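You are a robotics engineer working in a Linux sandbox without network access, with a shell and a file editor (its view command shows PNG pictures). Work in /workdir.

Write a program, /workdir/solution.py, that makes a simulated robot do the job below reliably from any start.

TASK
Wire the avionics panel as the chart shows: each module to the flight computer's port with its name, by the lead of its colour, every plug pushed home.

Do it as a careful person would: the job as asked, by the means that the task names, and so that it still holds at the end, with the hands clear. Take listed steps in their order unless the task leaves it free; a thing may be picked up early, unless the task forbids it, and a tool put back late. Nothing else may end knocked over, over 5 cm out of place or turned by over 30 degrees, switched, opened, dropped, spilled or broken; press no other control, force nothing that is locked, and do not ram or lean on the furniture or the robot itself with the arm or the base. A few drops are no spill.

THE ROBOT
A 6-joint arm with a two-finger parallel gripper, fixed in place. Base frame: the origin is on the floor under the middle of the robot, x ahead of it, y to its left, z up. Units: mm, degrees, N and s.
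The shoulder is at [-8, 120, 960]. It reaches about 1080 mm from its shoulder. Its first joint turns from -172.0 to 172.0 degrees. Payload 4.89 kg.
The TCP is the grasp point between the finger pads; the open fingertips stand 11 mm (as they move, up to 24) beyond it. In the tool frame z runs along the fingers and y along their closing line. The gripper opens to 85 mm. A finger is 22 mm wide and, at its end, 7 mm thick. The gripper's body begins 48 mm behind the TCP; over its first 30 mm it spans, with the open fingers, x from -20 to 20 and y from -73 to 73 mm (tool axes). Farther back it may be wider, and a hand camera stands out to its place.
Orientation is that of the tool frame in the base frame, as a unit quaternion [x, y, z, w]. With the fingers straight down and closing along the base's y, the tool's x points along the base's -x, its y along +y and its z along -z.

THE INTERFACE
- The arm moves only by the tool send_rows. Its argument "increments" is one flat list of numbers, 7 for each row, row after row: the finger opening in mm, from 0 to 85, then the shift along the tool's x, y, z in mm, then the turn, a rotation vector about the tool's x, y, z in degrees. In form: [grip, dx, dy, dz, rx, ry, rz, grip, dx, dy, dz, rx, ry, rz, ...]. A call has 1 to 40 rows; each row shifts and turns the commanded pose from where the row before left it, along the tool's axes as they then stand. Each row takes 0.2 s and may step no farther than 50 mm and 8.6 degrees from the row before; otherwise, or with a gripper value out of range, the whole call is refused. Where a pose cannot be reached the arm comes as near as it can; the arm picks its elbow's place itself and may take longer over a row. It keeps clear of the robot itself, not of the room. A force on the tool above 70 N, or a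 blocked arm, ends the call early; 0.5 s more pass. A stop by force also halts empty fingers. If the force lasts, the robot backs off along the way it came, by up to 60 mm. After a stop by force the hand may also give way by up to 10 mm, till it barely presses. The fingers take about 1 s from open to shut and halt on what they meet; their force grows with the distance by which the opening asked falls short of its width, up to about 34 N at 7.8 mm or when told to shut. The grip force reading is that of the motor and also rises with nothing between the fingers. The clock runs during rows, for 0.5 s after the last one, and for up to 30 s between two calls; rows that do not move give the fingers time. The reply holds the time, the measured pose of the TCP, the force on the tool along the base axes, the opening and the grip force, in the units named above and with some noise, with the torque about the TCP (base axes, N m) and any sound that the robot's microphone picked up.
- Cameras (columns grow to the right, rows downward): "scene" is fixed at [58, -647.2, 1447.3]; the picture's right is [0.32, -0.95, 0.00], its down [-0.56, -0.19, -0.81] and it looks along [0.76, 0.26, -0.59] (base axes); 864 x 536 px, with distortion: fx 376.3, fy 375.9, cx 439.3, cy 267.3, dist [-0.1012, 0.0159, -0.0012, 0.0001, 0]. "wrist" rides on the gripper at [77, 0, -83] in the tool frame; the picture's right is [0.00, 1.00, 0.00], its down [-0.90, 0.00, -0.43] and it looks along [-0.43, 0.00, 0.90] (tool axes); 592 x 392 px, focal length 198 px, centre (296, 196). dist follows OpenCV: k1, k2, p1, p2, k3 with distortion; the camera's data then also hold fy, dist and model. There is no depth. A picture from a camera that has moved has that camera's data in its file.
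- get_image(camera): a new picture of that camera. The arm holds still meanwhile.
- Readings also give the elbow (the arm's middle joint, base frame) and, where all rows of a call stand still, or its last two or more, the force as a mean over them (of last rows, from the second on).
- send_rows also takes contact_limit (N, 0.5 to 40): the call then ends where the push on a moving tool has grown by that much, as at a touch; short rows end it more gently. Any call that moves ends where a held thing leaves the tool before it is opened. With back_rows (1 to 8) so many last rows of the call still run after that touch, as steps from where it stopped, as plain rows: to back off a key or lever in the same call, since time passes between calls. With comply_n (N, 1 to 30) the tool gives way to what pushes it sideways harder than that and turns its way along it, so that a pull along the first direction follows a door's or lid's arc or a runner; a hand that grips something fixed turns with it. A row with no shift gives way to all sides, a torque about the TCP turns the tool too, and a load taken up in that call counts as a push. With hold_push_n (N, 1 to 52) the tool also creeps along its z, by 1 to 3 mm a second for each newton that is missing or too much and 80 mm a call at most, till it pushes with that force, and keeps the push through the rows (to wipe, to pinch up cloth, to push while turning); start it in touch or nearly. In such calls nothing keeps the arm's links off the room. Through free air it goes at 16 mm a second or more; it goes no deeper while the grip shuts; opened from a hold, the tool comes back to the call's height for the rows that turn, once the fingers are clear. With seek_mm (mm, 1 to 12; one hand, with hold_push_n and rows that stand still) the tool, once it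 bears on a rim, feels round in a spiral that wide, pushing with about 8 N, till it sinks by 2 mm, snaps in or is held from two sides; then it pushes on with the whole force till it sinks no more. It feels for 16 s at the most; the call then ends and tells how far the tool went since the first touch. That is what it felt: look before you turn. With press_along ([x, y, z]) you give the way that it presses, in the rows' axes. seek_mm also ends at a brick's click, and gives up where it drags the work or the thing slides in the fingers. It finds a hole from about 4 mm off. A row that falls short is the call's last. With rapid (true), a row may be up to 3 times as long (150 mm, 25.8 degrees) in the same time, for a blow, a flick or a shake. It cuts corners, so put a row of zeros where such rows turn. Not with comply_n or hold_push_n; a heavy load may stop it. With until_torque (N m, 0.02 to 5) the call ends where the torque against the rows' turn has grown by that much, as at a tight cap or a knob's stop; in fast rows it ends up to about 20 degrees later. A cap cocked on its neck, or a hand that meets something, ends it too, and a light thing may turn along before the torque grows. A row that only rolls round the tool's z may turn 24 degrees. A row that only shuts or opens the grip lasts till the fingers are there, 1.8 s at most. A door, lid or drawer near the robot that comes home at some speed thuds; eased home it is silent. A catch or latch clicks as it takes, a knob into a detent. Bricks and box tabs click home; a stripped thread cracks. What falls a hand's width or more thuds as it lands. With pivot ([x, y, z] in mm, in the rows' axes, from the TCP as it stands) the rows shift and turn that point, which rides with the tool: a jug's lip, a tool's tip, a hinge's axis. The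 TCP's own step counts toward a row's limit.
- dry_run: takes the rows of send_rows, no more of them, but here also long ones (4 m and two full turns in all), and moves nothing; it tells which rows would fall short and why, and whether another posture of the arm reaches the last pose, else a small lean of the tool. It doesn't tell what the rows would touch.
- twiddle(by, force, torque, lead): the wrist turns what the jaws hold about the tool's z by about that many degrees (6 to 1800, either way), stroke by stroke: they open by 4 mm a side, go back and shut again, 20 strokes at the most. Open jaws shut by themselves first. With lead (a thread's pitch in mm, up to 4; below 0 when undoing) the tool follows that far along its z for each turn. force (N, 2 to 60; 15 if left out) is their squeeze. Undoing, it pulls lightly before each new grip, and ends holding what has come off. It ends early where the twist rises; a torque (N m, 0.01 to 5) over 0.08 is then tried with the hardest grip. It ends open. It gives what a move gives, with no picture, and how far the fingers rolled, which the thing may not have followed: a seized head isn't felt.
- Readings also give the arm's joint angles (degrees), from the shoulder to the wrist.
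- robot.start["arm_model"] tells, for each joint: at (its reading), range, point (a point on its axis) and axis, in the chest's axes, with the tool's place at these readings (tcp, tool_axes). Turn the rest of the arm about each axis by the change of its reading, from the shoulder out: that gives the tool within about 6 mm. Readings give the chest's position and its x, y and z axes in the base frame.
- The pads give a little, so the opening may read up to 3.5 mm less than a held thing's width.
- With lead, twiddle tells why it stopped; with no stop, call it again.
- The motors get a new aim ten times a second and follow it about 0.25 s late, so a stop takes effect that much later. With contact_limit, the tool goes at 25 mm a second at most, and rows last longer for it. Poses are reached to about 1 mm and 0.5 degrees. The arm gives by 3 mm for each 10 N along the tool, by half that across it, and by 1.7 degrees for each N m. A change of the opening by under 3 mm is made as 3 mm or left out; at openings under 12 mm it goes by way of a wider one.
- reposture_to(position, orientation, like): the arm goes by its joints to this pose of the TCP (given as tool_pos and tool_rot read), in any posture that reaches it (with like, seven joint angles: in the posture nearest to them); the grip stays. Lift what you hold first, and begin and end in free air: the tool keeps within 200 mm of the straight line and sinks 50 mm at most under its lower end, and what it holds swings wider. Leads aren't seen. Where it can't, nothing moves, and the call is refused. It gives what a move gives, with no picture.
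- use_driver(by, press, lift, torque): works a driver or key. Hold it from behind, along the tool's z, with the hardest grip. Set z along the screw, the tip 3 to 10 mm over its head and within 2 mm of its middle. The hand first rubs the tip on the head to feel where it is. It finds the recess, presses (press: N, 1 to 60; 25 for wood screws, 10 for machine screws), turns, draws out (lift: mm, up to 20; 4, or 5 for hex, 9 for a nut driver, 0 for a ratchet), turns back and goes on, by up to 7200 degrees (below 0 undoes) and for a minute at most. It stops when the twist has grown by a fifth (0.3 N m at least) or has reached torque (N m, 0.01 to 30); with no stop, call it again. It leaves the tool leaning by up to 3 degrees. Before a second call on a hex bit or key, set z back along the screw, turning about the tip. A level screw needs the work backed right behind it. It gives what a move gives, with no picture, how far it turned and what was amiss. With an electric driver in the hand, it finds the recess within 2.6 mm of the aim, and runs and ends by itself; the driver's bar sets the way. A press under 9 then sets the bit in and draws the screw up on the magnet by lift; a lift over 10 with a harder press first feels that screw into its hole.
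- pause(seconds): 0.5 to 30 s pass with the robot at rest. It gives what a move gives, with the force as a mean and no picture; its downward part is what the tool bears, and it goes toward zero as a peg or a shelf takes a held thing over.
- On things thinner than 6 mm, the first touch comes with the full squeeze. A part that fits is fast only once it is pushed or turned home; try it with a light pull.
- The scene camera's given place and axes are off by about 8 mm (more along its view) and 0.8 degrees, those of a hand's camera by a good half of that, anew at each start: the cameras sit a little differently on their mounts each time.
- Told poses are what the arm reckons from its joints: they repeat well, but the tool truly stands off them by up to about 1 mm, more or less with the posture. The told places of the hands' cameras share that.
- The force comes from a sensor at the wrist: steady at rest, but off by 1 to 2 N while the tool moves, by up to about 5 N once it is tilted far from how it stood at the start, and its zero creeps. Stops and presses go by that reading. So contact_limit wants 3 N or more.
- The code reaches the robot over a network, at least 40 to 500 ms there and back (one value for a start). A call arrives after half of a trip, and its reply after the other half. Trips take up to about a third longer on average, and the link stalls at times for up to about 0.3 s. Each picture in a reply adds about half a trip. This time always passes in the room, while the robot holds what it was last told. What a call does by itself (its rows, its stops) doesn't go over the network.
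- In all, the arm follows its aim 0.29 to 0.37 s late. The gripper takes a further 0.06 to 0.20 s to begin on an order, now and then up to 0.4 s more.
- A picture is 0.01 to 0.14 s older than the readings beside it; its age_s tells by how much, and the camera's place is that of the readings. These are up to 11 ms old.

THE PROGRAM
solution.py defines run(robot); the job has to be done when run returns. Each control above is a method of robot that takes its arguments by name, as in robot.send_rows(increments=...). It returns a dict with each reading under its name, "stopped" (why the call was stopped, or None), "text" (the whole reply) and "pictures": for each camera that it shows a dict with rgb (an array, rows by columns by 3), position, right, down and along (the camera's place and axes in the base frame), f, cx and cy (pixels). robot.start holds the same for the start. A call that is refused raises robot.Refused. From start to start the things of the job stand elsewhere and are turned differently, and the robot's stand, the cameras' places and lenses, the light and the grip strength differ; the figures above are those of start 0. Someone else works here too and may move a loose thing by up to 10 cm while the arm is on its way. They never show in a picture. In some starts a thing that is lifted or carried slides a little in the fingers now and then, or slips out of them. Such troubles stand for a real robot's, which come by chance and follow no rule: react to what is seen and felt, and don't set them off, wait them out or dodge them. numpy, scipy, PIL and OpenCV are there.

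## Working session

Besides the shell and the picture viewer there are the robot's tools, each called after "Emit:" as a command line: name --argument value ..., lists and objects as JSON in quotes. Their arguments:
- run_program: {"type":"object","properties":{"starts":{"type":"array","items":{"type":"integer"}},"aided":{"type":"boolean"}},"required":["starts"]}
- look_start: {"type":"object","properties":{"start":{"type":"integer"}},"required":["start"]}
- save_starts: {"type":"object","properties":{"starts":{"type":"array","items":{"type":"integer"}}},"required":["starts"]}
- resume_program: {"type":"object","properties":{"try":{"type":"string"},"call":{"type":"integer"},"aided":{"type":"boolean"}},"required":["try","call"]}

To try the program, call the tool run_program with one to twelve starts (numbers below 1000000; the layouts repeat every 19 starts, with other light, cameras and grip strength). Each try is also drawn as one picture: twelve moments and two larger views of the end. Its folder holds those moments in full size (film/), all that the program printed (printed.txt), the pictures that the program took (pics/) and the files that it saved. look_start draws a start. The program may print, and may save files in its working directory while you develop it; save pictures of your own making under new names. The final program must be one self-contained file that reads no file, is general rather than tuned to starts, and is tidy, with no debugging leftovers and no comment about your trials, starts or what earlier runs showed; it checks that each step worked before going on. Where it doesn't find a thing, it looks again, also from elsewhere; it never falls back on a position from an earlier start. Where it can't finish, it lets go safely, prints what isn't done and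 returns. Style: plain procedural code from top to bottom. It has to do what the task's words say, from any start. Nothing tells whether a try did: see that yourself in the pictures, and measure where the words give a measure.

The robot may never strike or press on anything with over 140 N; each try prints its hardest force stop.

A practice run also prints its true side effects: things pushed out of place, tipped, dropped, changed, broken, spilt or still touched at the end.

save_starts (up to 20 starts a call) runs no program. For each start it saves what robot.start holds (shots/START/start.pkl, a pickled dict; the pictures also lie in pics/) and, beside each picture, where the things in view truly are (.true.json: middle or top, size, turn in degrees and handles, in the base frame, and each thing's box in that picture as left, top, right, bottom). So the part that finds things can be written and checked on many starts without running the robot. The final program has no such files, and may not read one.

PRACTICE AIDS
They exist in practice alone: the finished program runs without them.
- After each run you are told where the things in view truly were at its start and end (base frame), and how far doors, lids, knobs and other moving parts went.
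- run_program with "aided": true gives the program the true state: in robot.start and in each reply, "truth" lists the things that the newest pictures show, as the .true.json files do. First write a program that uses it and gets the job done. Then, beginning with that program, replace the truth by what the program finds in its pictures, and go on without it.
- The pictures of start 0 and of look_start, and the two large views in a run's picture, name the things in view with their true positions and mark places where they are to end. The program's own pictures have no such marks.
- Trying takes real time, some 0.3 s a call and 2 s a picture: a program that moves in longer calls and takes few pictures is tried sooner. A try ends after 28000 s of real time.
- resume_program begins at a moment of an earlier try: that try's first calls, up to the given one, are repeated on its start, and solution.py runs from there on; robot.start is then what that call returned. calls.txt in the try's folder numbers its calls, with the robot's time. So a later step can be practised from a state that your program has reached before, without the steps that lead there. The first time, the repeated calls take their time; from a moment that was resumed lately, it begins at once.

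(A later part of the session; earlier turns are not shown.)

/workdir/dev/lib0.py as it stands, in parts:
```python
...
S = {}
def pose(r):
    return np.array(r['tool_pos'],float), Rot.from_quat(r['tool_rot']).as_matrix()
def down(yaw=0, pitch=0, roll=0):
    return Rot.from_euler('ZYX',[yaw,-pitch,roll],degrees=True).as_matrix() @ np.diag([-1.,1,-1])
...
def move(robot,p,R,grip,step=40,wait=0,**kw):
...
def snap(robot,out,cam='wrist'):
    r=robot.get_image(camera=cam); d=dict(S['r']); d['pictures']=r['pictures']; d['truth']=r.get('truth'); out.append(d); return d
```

View /tmp/m1.png

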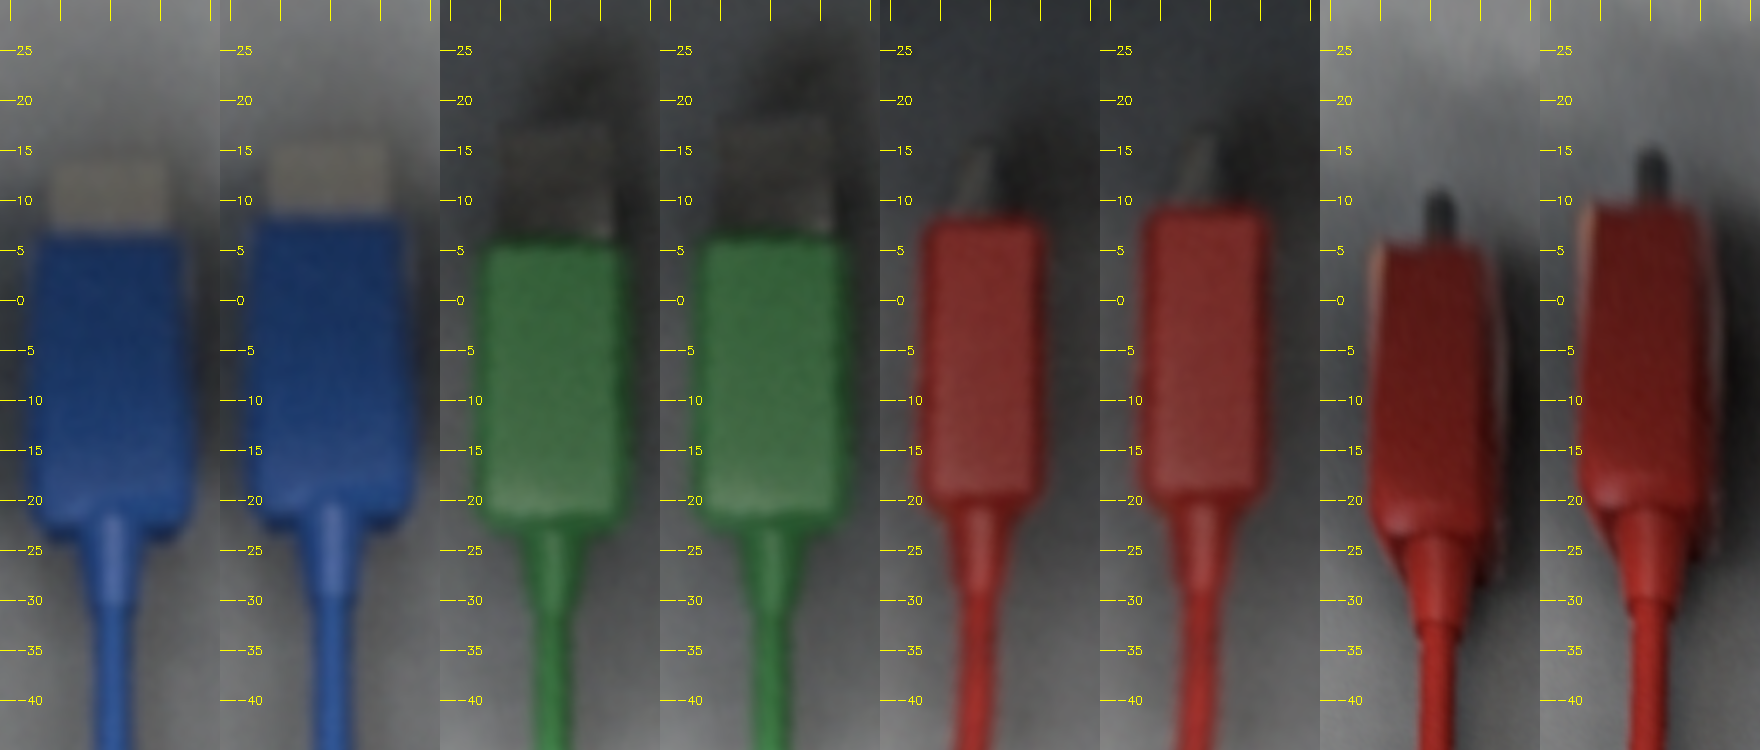

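```bash
cd /workdir; cat > solution.py <<'E'
import sys; sys.path.insert(0,'/workdir/dev')
from lib0 import *
import lib0
def brief(tag,r):
    p,R=pose(r); e=Rot.from_matrix(R@np.diag([-1.,1,-1])).as_euler('ZYX',degrees=True)
    extra=[l for l in r['text'].split('\n') if l.split(':')[0] not in ('clock','tool_pos','tool_rot','ft_force','torque','width','grasp_force','joint angles','elbow','chest position','chest axes',"joints allow a turn about the tool's z of")]
    print(tag,r['tool_pos'],np.round(e,1),'F',r['ft_force'],'w',r['width'],r['grasp_force'],[x[:60] for x in extra])
lib0.show=brief
def tr(robot,out,col):
    d=snap(robot,out); print('   truth',[(t['centre'],t['yaw'],t['tilt']) for t in d['truth'] if t['name']==col+' plug'])
def run(robot):
    S['p'],S['R']=pose(robot.start)
    out=[]
    move(robot,[616,195,800],down(-1),30); 
    move(robot,[616,195,764.6],down(-1),30,step=10,wait=1); tr(robot,out,'blue')
    move(robot,[616,195,764.6],down(-1),0,wait=4); tr(robot,out,'blue')
    move(robot,[616,195,810],down(-1),0,wait=1,step=15); tr(robot,out,'blue')
    Y=38.05+36; Z=772.5+19.6
    move(robot,[735,Y,810],down(),0,wait=1,step=20); tr(robot,out,'blue')
    move(robot,[742,Y,Z],down(),0,wait=1); tr(robot,out,'blue')
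    for dy,dz in ((0,-9),(2,0),(1,0),(0,1),(0,-1),(0,0)):
        move(robot,[744,Y+dy,Z+dz],down(),0,wait=1)
        move(robot,[768,Y+dy,Z+dz],down(),0,step=1,contact_limit=4); tr(robot,out,'blue')
        if (dy,dz)!=(0,0): move(robot,[744,Y+dy,Z+dz],down(),0,wait=1,step=5)
    p=S['p'].copy()
    for i in range(16):
        p[0]+=1; r=move(robot,p.copy(),down(),0,wait=2)
        if r['ft_force'][0]<-35: break
    tr(robot,out,'blue')
    q=pose(r)[0]
    move(robot,q,down(),0,wait=2)
    move(robot,q,down(),26,wait=4); tr(robot,out,'blue')
    move(robot,q+[-5,0,50],down(),26,wait=1); tr(robot,out,'blue')
    move(robot,[680,150,900],down(),85,wait=1); tr(robot,out,'blue')
    pickle.dump(out,open('out.pkl','wb'))
E
```

```text
(no output)
```

Emit:
run_program --starts '[0]' --aided true

```text
start 0: the program ran to its end; ended at 83 s after 58 calls; force stops 0; side effects: none; picture: runs/004_start0/film.png
truly, at the start (base frame, mm): blue lead middle [500.0, 224.0, 742.0]; blue plug middle [625.0, 251.0, 745.0], turned -91.0 degrees; blue plug middle [625.0, 195.0, 745.0], turned -91.0 degrees; yellow lead middle [637.0, 103.0, 743.0]; yellow plug middle [733.0, 188.0, 745.0], turned -61.0 degrees; yellow plug middle [760.0, 139.0, 745.0], turned -61.0 degrees; green lead middle [506.0, -78.0, 743.0]; green plug middle [636.0, -75.0, 746.0], turned -101.0 degrees; green plug middle [625.0, -130.0, 746.0], turned -101.0 degrees; white lead middle [467.0, -257.0, 742.0]; white plug middle [580.0, -196.0, 745.0], turned -74.0 degrees; white plug middle [595.0, -250.0, 745.0], turned -74.0 degrees; red lead middle [589.0, -16.0, 743.0]; red plug middle [703.0, 41.0, 746.0], turned -73.0 degrees; red plug middle [728.0, -41.0, 746.0],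 turned -73.0 degrees
truly, at the end (base frame, mm): blue lead middle [610.0, 103.0, 750.0]; blue plug middle [632.0, 255.0, 745.0], turned -31.0 degrees; blue plug middle [770.0, 74.0, 774.0], turned -90.0 degrees; yellow lead middle [637.0, 103.0, 743.0]; yellow plug middle [733.0, 188.0, 745.0], turned -61.0 degrees; yellow plug middle [760.0, 139.0, 745.0], turned -61.0 degrees; green lead middle [506.0, -78.0, 743.0]; green plug middle [636.0, -75.0, 746.0], turned -101.0 degrees; green plug middle [625.0, -130.0, 746.0], turned -101.0 degrees; white lead middle [467.0, -257.0, 742.0]; white plug middle [580.0, -196.0, 745.0], turned -74.0 degrees; white plug middle [595.0, -250.0, 745.0], turned -74.0 degrees; red lead middle [589.0, -16.0, 743.0]; red plug middle [703.0, 41.0, 746.0], turned -73.0 degrees; red plug middle [728.0, -41.0, 746.0], turned -73.0 degrees; wiring chart middle [974.0, 81.0, 873.0], turned -89.0 degrees
]
move [755.   73.9 793.2] [753.1, 74.1, 793.2] [0.  0.1 0.2] F [-6.1, 0.4, 3.7] w 16.7 33.5 ['mean force: [-6.16, 0.16, 3.68]']
move [756.   73.9 793.2] [753.2, 74.1, 793.2] [0.  0.2 0.1] F [-8.0, 0.1, 4.1] w 16.7 34.2 ['mean force: [-7.97, 0.16, 4.13]']
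move [757.   73.9 793.2] [753.6, 74.0, 793.3] [-0.1  0.5  0.1] F [-10.6, -0.6, 4.6] w 16.7 34.1 ['mean force: [-10.35, -0.85, 4.69]']
move [758.   73.9 793.2] [754.7, 73.8, 793.3] [-0.1  0.2 -0. ] F [-9.9, -1.8, 4.5] w 16.7 34.2 ['mean force: [-9.83, -1.76, 4.6]']
move [759.   73.9 793.2] [755.2, 73.8, 793.2] [-0.1  0.1 -0.2] F [-11.0, -0.1, 4.5] w 16.7 34.2 ['mean force: [-11.25, -0.86, 4.71]']
move [760.   73.9 793.2] [755.5, 73.9, 793.2] [-0.1  0.2 -0.3] F [-13.1, -1.0, 5.3] w 16.7 33.9 ['mean force: [-13.38, -0.98, 5.33]']
move [761.   73.9 793.2] [758.8, 73.5, 793.1] [-0.1 -0.  -0.2] F [-8.0, 0.0, 4.4] w 16.7 33.6 ['mean force: [-9.08, 0.15, 4.55]', 'heard: snap']
move [762.   73.9 793.2] [759.8, 73.8, 793.0] [-0.1 -0.  -0.2] F [-8.4, -0.2, 4.4] w 16.7 33.2 ['mean force: [-8.18, -0.22, 4.34]']
move [763.   73.9 793.2] [760.2, 73.8, 793.1] [-0.1  0.1 -0.3] F [-9.2, -0.3, 4.7] w 16.7 33.5 ['mean force: [-9.07, -0.1, 4.53]']
move [764.   73.9 793.2] [760.3, 73.8, 793.1] [-0.1  0.1 -0.3] F [-10.3, 0.1, 4.9] w 16.7 33.9 ['mean force: [-10.2, -0.12, 4.8]']
move [765.   73.9 793.2] [760.3, 73.8, 793.1] [-0.1  0.3 -0.3] F [-13.1, -1.0, 5.4] w 16.7 33.9 ['mean force: [-13.12, -0.91, 5.42]']
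move [766.   73.9 793.2] [760.1, 73.7, 793.2] [-0.   0.3 -0.2] F [-17.2, 0.4, 6.4] w 16.7 34.2 ['mean force: [-17.12, 0.12, 6.3]']
move [767.   73.9 793.2] [760.2, 73.7, 793.2] [-0.   0.6 -0.2] F [-20.5, -0.7, 6.8] w 16.7 33.1 ['mean force: [-20.5, -0.52, 6.81]']
   truth [([632.0, 255.0, 745.0], -31.0, 90), ([770.0, 74.0, 774.0], -90.0, 90)]
move [760.2  73.7 793.2] [759.9, 73.7, 792.9] [ 0.  -0.2 -0.2] F [-1.6, 0.3, 2.0] w 16.7 34.0 ['mean force: [-2.44, 0.28, 2.3]']
move [760.2  73.7 793.2] [759.9, 73.7, 793.0] [ 0.  -0.2 -0.2] F [-0.4, 0.4, -0.3] w 26.0 0.0 ['mean force: [-0.45, 0.33, 0.2]']
   truth [([632.0, 255.0, 745.0], -31.0, 90), ([770.0, 74.0, 774.0], -90.0, 90)]
move [755.2  73.7 843.2] [754.3, 74.2, 842.7] [ 0.  -0.3 -0.2] F [0.1, -0.3, -1.3] w 26.0 0.0 []
   truth [([632.0, 255.0, 745.0], -31.0, 90), ([770.0, 74.0, 774.0], -90.0, 90)]
move [680. 150. 900.] [679.4, 150.9, 899.2] [ 0.  -0.3 -0.2] F [0.2, -0.6, -0.8] w 84.7 0.1 []
   truth [([632.0, 255.0, 745.0], -31.0, 90), ([770.0, 74.0, 774.0], -90.0, 90)]
```

```bash
cd /workdir; R=runs/$(ls runs | tail -1); head -c 5500 $R/printed.txt; python3 -c "
import pickle,cv2,numpy as np
o=pickle.load(open('$R/out.pkl','rb'))
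ims=[cv2.resize(x['pictures']['wrist']['rgb'][150:330,226:366,::-1],None,fx=2.5,fy=2.5,interpolation=cv2.INTER_CUBIC) for x in o]
ims+=[ims[0]*0]*5
cv2.imwrite('/tmp/m1.png',np.vstack([np.hstack(ims[i:i+5]) for i in (0,5,10)]))
"
```

```text
move [616. 195. 800.] [615.6, 194.6, 799.3] [-1.  -0.  -0.1] F [-0.6, -0.3, 0.0] w 30.4 0.1 []
move [616.  195.  764.6] [615.2, 194.6, 764.3] [-1.   0.1 -0.1] F [0.1, -0.4, 0.0] w 30.4 0.1 []
   truth [([625.0, 251.0, 745.0], -91.0, 90), ([625.0, 195.0, 745.0], -91.0, 90)]
move [616.  195.  764.6] [615.2, 194.6, 764.4] [-1.  -0.  -0.1] F [0.4, -0.4, 0.4] w 16.7 33.2 ['mean force: [0.12, -0.27, 0.21]']
   truth [([625.0, 251.0, 745.0], -91.0, 90), ([625.0, 195.0, 745.0], -91.0, 90)]
move [616. 195. 810.] [615.4, 194.6, 809.9] [-1.  -0.  -0.1] F [-0.2, -0.7, -0.9] w 16.7 33.7 []
   truth [([625.0, 251.0, 745.0], -91.0, 90), ([625.0, 195.0, 790.0], -91.0, 90)]
move [735.  74. 810.] [734.3, 73.9, 809.0] [-0.  -0.1  0.2] F [-0.4, -0.2, -0.3] w 16.7 33.6 []
   truth [([631.0, 255.0, 745.0], -37.0, 90), ([744.0, 74.0, 790.0], -90.0, 90)]
move [742.   74.  792.1] [741.8, 73.5, 791.7] [-0.  -0.2  0.2] F [0.1, -0.5, -0.6] w 16.7 33.8 []
   truth [([631.0, 255.0, 745.0], -37.0, 90), ([751.0, 74.0, 772.0], -90.0, 90)]
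move [744.   74.  783.1] [743.8, 74.3, 782.6] [-0.  -0.1  0.2] F [-0.2, -0.4, 0.0] w 16.7 33.6 []
move [768.   74.  783.1] [751.1, 73.7, 782.1] [-0.1  0.1  0.1] F [-0.3, -0.3, -0.6] w 16.7 33.9 ['stopped in row 11: the force on the tool changed by as much ']
   truth [([631.0, 255.0, 745.0], -35.0, 90), ([761.0, 74.0, 763.0], -90.0, 90)]
move [744.   74.  783.1] [744.3, 74.6, 783.8] [-0.1  0.   0.1] F [0.2, -0.7, -0.1] w 16.7 34.3 []
move [744.   76.  792.1] [743.7, 76.5, 792.6] [-0.1  0.1  0.1] F [-0.4, -0.3, -0.7] w 16.7 33.4 []
move [768.   76.  792.1] [750.9, 76.7, 792.3] [-0.1  0.1  0.1] F [-0.7, -0.6, -0.9] w 16.7 34.1 ['stopped in row 10: the force on the tool changed by as much ']
   truth [([632.0, 255.0, 745.0], -33.0, 90), ([760.0, 77.0, 773.0], -90.0, 90)]
move [744.   76.  792.1] [744.5, 75.5, 792.3] [-0.1 -0.1 -0.5] F [0.4, 0.1, -0.7] w 16.7 33.3 []
move [744.   75.  792.1] [744.6, 74.8, 792.1] [-0.1 -0.1 -0.5] F [-0.1, -0.4, -1.1] w 16.7 33.8 []
move [768.   75.  792.1] [750.6, 75.0, 793.2] [-0.1 -0.2 -0.5] F [0.2, -0.5, 0.6] w 16.7 33.5 ['stopped in row 9: the force on the tool changed by as much a']
   truth [([632.0, 255.0, 745.0], -32.0, 90), ([760.0, 75.0, 774.0], -90.0, 90)]
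move [744.   75.  792.1] [744.0, 74.5, 791.6] [0.6 0.1 0.1] F [-0.3, 0.0, -0.9] w 16.7 33.3 []
move [744.   74.  793.1] [744.4, 73.8, 792.5] [0.5 0.1 0.1] F [0.1, 0.0, -0.1] w 16.7 34.0 []
move [768.   74.  793.1] [750.9, 73.4, 793.1] [ 0.6 -0.   0.1] F [-0.7, -0.2, -0.3] w 16.7 34.0 ['stopped in row 9: the force on the tool changed by as much a']
   truth [([632.0, 255.0, 745.0], -32.0, 90), ([760.0, 74.0, 774.0], -90.0, 90)]
move [744.   74.  793.1] [744.0, 74.5, 792.5] [-0.1  0.   0.1] F [0.0, -0.3, -0.2] w 16.7 33.9 []
move [744.   74.  791.1] [744.0, 74.3, 790.6] [-0.1  0.   0.1] F [-0.5, 0.1, 0.0] w 16.7 33.7 []
move [768.   74.  791.1] [751.1, 74.7, 789.8] [0.  0.1 0.1] F [-0.6, -0.5, -0.3] w 16.7 33.6 ['stopped in row 10: the force on the tool changed by as much ']
   truth [([632.0, 255.0, 745.0], -31.0, 90), ([760.0, 75.0, 771.0], -90.0, 90)]
move [744.   74.  791.1] [744.3, 73.5, 792.0] [-0.1  0.   0.1] F [0.3, -0.3, -0.8] w 16.7 33.8 []
move [744.   74.  792.1] [744.4, 73.8, 792.7] [-0.1  0.   0.1] F [0.1, -0.6, -0.5] w 16.7 33.0 []
move [768.   74.  792.1] [751.0, 73.9, 793.2] [-0.1  0.   0.1] F [-0.2, -0.1, -0.6] w 16.7 33.6 ['stopped in row 9: the force on the tool changed by as much a']
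   truth [([632.0, 255.0, 745.0], -31.0, 90), ([760.0, 74.0, 774.0], -90.0, 90)]
move [752.   73.9 793.2] [751.4, 74.0, 793.0] [-0.1  0.   0.1] F [-2.2, -0.5, 2.1] w 16.7 33.6 ['mean force: [-2.09, -0.65, 2.01]']
move [753.   73.9 793.2] [752.1, 73.9, 793.3] [0.  0.  0.2] F [-2.8, 0.5, 2.9] w 16.7 34.2 ['mean force: [-2.98, 0.47, 2.57]']
move [754.   73.9 793.2] [752.6, 73.8, 793.3] [0.  0.  0.2] F [-4.0, 0.5, 3.2] w 16.7 33.9 ['mean force: [-3.7, 0.57, 2.86]']
move [755.   73.9 793.2] [753.1, 74.1, 793.2] [0.  0.1 0.2] F [-6.1, 0.4, 3.7] w 16.7 33.5 ['mean force: [-6.16, 0.16, 3.68]']
move [756.   73.9 793.2] [753.2, 74.1, 793.2] [0.  0.2 0.1] F [-8.0, 0.1, 4.1] w 16.7 34.2 ['mean force: [-7.97, 0.16, 4.13]']
move [757.   73.9 793.2] [753.6, 74.0, 793.3] [-0.1  0.5  0.1] F [-10.6, -0.6, 4.6] w 16.7 34.1 ['mean force: [-10.35, -0.85, 4.69]']
move [758.   73.9 793.2] [754.7, 73.8, 793.3] [-0.1  0.2 -0. ] F [-9.9, -1.8, 4.5] w 16.7 34.2 ['mean force: [-9.83, -1.76, 4.6]']
move [759.   73.9 793.2] [755.2, 73.8, 793.2] [-0.1  0.1 -0.2] F [-11.0, -0.1, 4.5] w 16.7 34.2 ['mean force: [-11.25, -0.86, 4.71]']
move [760.   73.9 793.2] [755.5, 73.9, 793.2] [-0.1  0.2 -0.3] F [-13.1, -1.0, 5.3] w 16.7 33.9 ['mean force: [-13.38, -0.98, 5.33]']
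move [761.   73.9 793.2] [758.8, 73.5, 793.1] [-0.1 -0.  -0.2] F [-8.0, 0.0, 4.4] w 16.7 33.6 ['mean force: [-9.08, 0.15, 4.55]', 'heard: snap']
move [762.   73.9 793.2] [759.8, 73.8, 793.0] [-0.1 -0.  -0.2] F [-8.4, -0.2, 4.4] w 16.7 33.2 ['mean force: [-8.18, -0.22, 4.34]']
move [763.   73.9 793.2] [760.2, 73.8, 793.1] [-0.1  0.1 -0.3] F [-9.2, -0.3, 4.7] w 16.7 33.5 ['mean force: [-9.07, -0.1, 4.53]']
move [764.   73.9 793.2] [760.3, 73.8, 793.1] [-0.1  0.1 -0.3] F [-10.3, 0.1, 4.9] w 16.7 33.9 ['mean force: [-10.2, -0.12, 4.8]']
move [765.   73.9 793.2] [760.3, 73.8, 793.1] [-0.1  0.3 -0.3] F [-13.1, -1.0, 5.4] w 16.7 33.9 ['mean force: [-13.12, -0.91, 5.42]']
move [766.   73.9 793.2] [760.1, 73.7, 793.2] [-0.   0.3 -0.2] F [-17.2, 0.4, 6.4] w 16.7 34.2 ['mean force: [-17.1
```

View /tmp/m1.png

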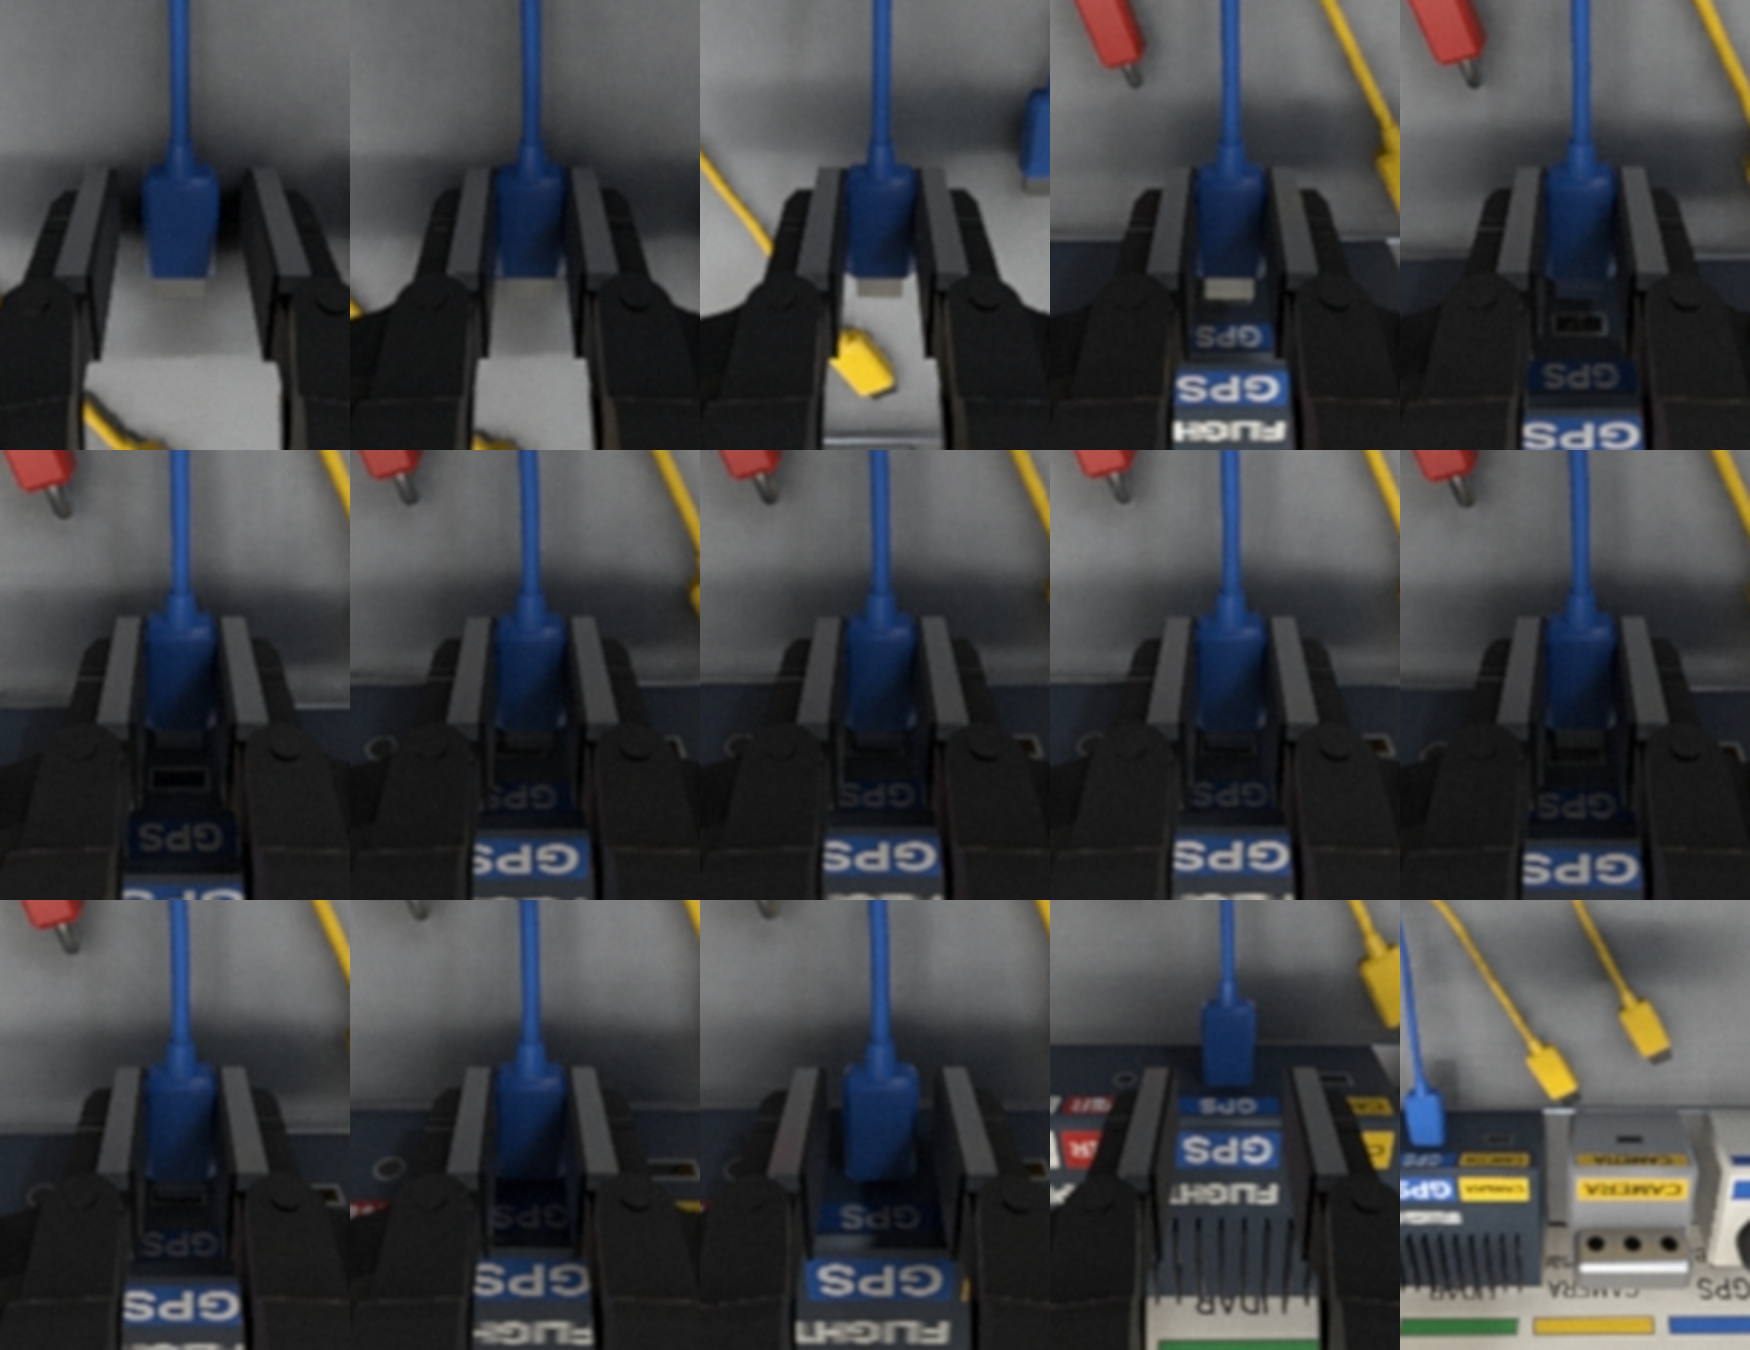

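```bash
cd /workdir; cat >> dev/lib0.py <<'E'
def show(tag,r):
    p,R=pose(r); e=Rot.from_matrix(R@np.diag([-1.,1,-1])).as_euler('ZYX',degrees=True)
    extra=[l for l in r['text'].split('\n') if l.split(':')[0] not in ('clock','tool_pos','tool_rot','ft_force','torque','width','grasp_force','joint angles','elbow','chest position','chest axes',"joints allow a turn about the tool's z of",'mean force')]
    if not S.get('quiet'): print(tag,r['tool_pos'],np.round(e,1),'F',r['ft_force'],'w',r['width'],[x[:200] if 'row' not in x[:15] else x[:18] for x in extra])
def tr(robot,out,col):
    d=snap(robot,out); t=[(t['centre'],t['yaw'],t['tilt']) for t in d['truth'] if t['name']==col+' plug']; print('   truth',t); return t
def fine(robot,p,R,grip):
    p=np.array(p,float)
    r=move(robot,p-[8,0,0],R,grip,wait=1,step=10)
    r=move(robot,p-[3,0,0],R,grip,wait=1)
    for dx in (1.5,0):
        e=np.array(r['tool_pos'])-p; e[0]=0
        S['p']=S['p']+e*0.8
        S['p'][1:]=p[1:]+e[1:]*0.8
        r=move(robot,p-[dx,0,0],R,grip,wait=1)
    return r
E
cat > solution.py <<'E'
import sys; sys.path.insert(0,'/workdir/dev')
from lib0 import *
def run(robot):
    S['p'],S['R']=pose(robot.start)
    out=[]
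    for col,c,yaw,back,Y,h in (('blue',(625,195),-1,9,73.8,5),('green',(636,-75),-11,10,-34.2,6.5),('red',(703,41),17,9,37.8,6)):
        S['quiet']=True
        a=np.radians(yaw); g=np.array([c[0]-back*np.cos(a),c[1]-back*np.sin(a),764.6])
        move(robot,[*g[:2],830],down(yaw),26); tr(robot,out,col)
        move(robot,g,down(yaw),26,step=10,wait=1)
        S['quiet']=False
        r=move(robot,g,down(yaw),0,wait=4); tr(robot,out,col)
        S['quiet']=True
        Z=774+r['tool_pos'][2]-740-h
        move(robot,[*g[:2],810],down(yaw),0,step=15)
        move(robot,[730,Y,800],down(),0,step=20)
        move(robot,[742,Y,Z-10],down(),0,step=20)
        r=move(robot,[765,Y,Z-10],down(),0,step=1,contact_limit=4); x0=r['tool_pos'][0]
        print(col,'face at',x0,'Z',Z); tr(robot,out,col)
        for dy,dz in ((1,0),(2,0),(-3,0),(0,-1.5),(0,1.5),(0,-3),(2,2.5),(0,0)):
            S['quiet']=True
            move(robot,[x0-10,*S['p'][1:]],down(),0,step=3,wait=1)
            S['p'],S['R']=pose(S['r'])
            r=fine(robot,[x0-2,Y+dy,Z+dz],down(),0)
            S['quiet']=False
            print('--- wanted',dy,dz,'got',np.round(np.array(r['tool_pos'])-[x0,Y,Z],1))
            r=move(robot,[x0+6,Y+dy,Z+dz],down(),0,step=1,wait=1)
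            if r['tool_pos'][0]<x0+1:
                move(robot,[x0,Y+dy,Z+dz],down(),0,step=2)
                r=robot.send_rows(increments=[0,0,0,0,0,0,0]*5,hold_push_n=22,seek_mm=5,press_along=[-1,0,0]); show('seek',r); S['r']=r; S['p'],S['R']=pose(r)
            else:
                r=move(robot,[x0+12,Y+dy,Z+dz],down(),0,step=1,wait=1)
                r=move(robot,[x0+18,Y+dy,Z+dz],down(),0,step=1,wait=1)
        tr(robot,out,col)
        q=pose(r)[0]
        move(robot,q,down(),0,wait=2)
        move(robot,q,down(),24,wait=4); tr(robot,out,col)
        move(robot,q+[-5,0,50],down(),24,wait=1); tr(robot,out,col)
    move(robot,[680,50,900],down(),85,wait=1); snap(robot,out)
    pickle.dump(out,open('out.pkl','wb'))
E
```

```text
(no output)
```

Emit:
run_program --starts '[0]' --aided true

```text
start 0: the program ran to its end; ended at 465 s after 242 calls; force stops 0; side effects: none; picture: runs/005_start0/film.png
truly, at the start (base frame, mm): blue lead middle [500.0, 224.0, 742.0]; blue plug middle [625.0, 251.0, 745.0], turned -91.0 degrees; blue plug middle [625.0, 195.0, 745.0], turned -91.0 degrees; yellow lead middle [637.0, 103.0, 743.0]; yellow plug middle [733.0, 188.0, 745.0], turned -61.0 degrees; yellow plug middle [760.0, 139.0, 745.0], turned -61.0 degrees; green lead middle [506.0, -78.0, 743.0]; green plug middle [636.0, -75.0, 746.0], turned -101.0 degrees; green plug middle [625.0, -130.0, 746.0], turned -101.0 degrees; white lead middle [467.0, -257.0, 742.0]; white plug middle [580.0, -196.0, 745.0], turned -74.0 degrees; white plug middle [595.0, -250.0, 745.0], turned -74.0 degrees; red lead middle [589.0, -16.0, 743.0]; red plug middle [703.0, 41.0, 746.0], turned -73.0 degrees; red plug middle [728.0, -41.0, 746.0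], turned -73.0 degrees
truly, at the end (base frame, mm): blue lead middle [612.0, 101.0, 749.0]; blue plug middle [632.0, 255.0, 745.0], turned -26.0 degrees; blue plug middle [769.0, 74.0, 774.0], turned -90.0 degrees; yellow lead middle [637.0, 103.0, 743.0]; yellow plug middle [733.0, 188.0, 745.0], turned -61.0 degrees; yellow plug middle [760.0, 139.0, 745.0], turned -61.0 degrees; green lead middle [605.0, -8.0, 746.0]; green plug middle [755.0, -25.0, 746.0], turned -106.0 degrees; green plug middle [635.0, -149.0, 746.0], turned -148.0 degrees; white lead middle [467.0, -257.0, 742.0]; white plug middle [580.0, -196.0, 745.0], turned -74.0 degrees; white plug middle [595.0, -250.0, 745.0], turned -74.0 degrees; red lead middle [626.0, 7.0, 750.0]; red plug middle [770.0, 38.0, 774.0], turned -90.0 degrees; red plug middle [727.0, -43.0, 746.0], turned -67.0 degrees; wiring chart middle [974.0, 81.0, 873.0], turned -89.0 degrees
8 793.6] [759.9, 37.0, 793.5] [0.3 0.5 0.6] F [-8.0, 5.4, 1.9] w 12.7 ['heard: snap']
move [768.4  34.8 793.6] [760.4, 37.1, 793.8] [0.3 1.1 0.6] F [-25.9, 5.6, 5.8] w 12.7 []
--- wanted 0 -1.5 got [-2.1  0.1 -2. ]
move [756.4  37.8 792.1] [754.5, 37.6, 793.0] [ 0.1  0.1 -0.2] F [-7.9, -0.4, 3.2] w 12.7 []
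move [762.4  37.8 792.1] [760.1, 37.6, 793.3] [ 0.1  0.2 -0.2] F [-9.1, -0.6, 3.5] w 12.7 ['heard: snap']
move [768.4  37.8 792.1] [760.5, 37.7, 793.6] [-0.   0.9 -0.3] F [-27.5, -2.3, 7.4] w 12.7 []
--- wanted 0 1.5 got [-1.7  0.   1.4]
move [756.4  37.8 795.1] [754.7, 37.7, 794.0] [-0.3  0.8 -0.1] F [-5.7, 0.6, -0.5] w 12.7 []
move [762.4  37.8 795.1] [760.2, 37.8, 793.9] [-0.3  0.8 -0.1] F [-7.9, -0.5, -0.7] w 12.7 ['heard: snap']
move [768.4  37.8 795.1] [760.7, 37.7, 794.2] [-0.3  1.5 -0.1] F [-27.0, -0.1, 3.2] w 12.7 []
--- wanted 0 -3 got [-2.7  0.3 -3.3]
move [756.4  37.8 790.6] [751.1, 37.9, 790.9] [0.2 0.7 0. ] F [-17.8, -0.2, 4.0] w 12.7 []
move [750.4  37.8 790.6] [750.0, 37.6, 790.4] [ 0.1 -0.2 -0. ] F [0.1, -0.3, 0.0] w 12.7 []
seek [761.5, 37.8, 794.5] [-0.1  3.7 -0.3] F [-1.7, -0.6, -0.6] w 12.7 ['the tool went since the first touch: [10.4, 0.1, 3.9]', 'heard: snap', 'stopped in row 5: ']
--- wanted 2 2.5 got [-2.5  1.5  2.2]
move [756.4  39.8 796.1] [753.6, 37.9, 793.5] [-0.1  0.5 -0.3] F [-7.2, -4.2, -3.2] w 12.7 []
move [762.4  39.8 796.1] [759.1, 37.9, 793.4] [-0.1  0.5 -0.5] F [-8.1, -5.2, -2.6] w 12.7 ['heard: snap']
move [768.4  39.8 796.1] [760.8, 37.7, 793.8] [-0.   1.1 -0.5] F [-23.6, -4.9, 0.8] w 12.7 []
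--- wanted 0 0 got [-2.4  0.6 -0.5]
move [756.4  37.8 793.6] [754.5, 37.3, 793.3] [-0.3  0.2  0.3] F [-6.7, -0.8, 0.7] w 12.7 []
move [762.4  37.8 793.6] [760.1, 37.7, 793.3] [-0.3  0.3  0.3] F [-7.6, -1.1, 1.2] w 12.7 ['heard: snap']
move [768.4  37.8 793.6] [760.4, 37.9, 793.6] [-0.2  1.1 -0.1] F [-23.9, -1.0, 4.8] w 12.7 []
   truth [([770.0, 38.0, 774.0], -90.0, 90), ([727.0, -43.0, 746.0], -67.0, 90)]
move [760.4  37.9 793.6] [760.1, 37.9, 793.3] [-0.2  0.2 -0. ] F [-1.2, 0.0, -1.1] w 12.7 []
move [760.4  37.9 793.6] [760.0, 37.9, 793.3] [-0.2  0.2 -0. ] F [-0.5, -0.4, -0.3] w 23.9 []
   truth [([770.0, 38.0, 774.0], -90.0, 90), ([727.0, -43.0, 746.0], -67.0, 90)]
move [755.4  37.9 843.6] [754.9, 38.0, 843.6] [-0.2  0.2 -0. ] F [0.5, -0.2, -0.5] w 23.9 []
   truth [([770.0, 38.0, 774.0], -90.0, 90), ([727.0, -43.0, 746.0], -67.0, 90)]
move [680.  50. 900.] [679.8, 50.1, 900.1] [-0.2 -0.1  0. ] F [0.6, 0.1, -0.9] w 85.1 []
```

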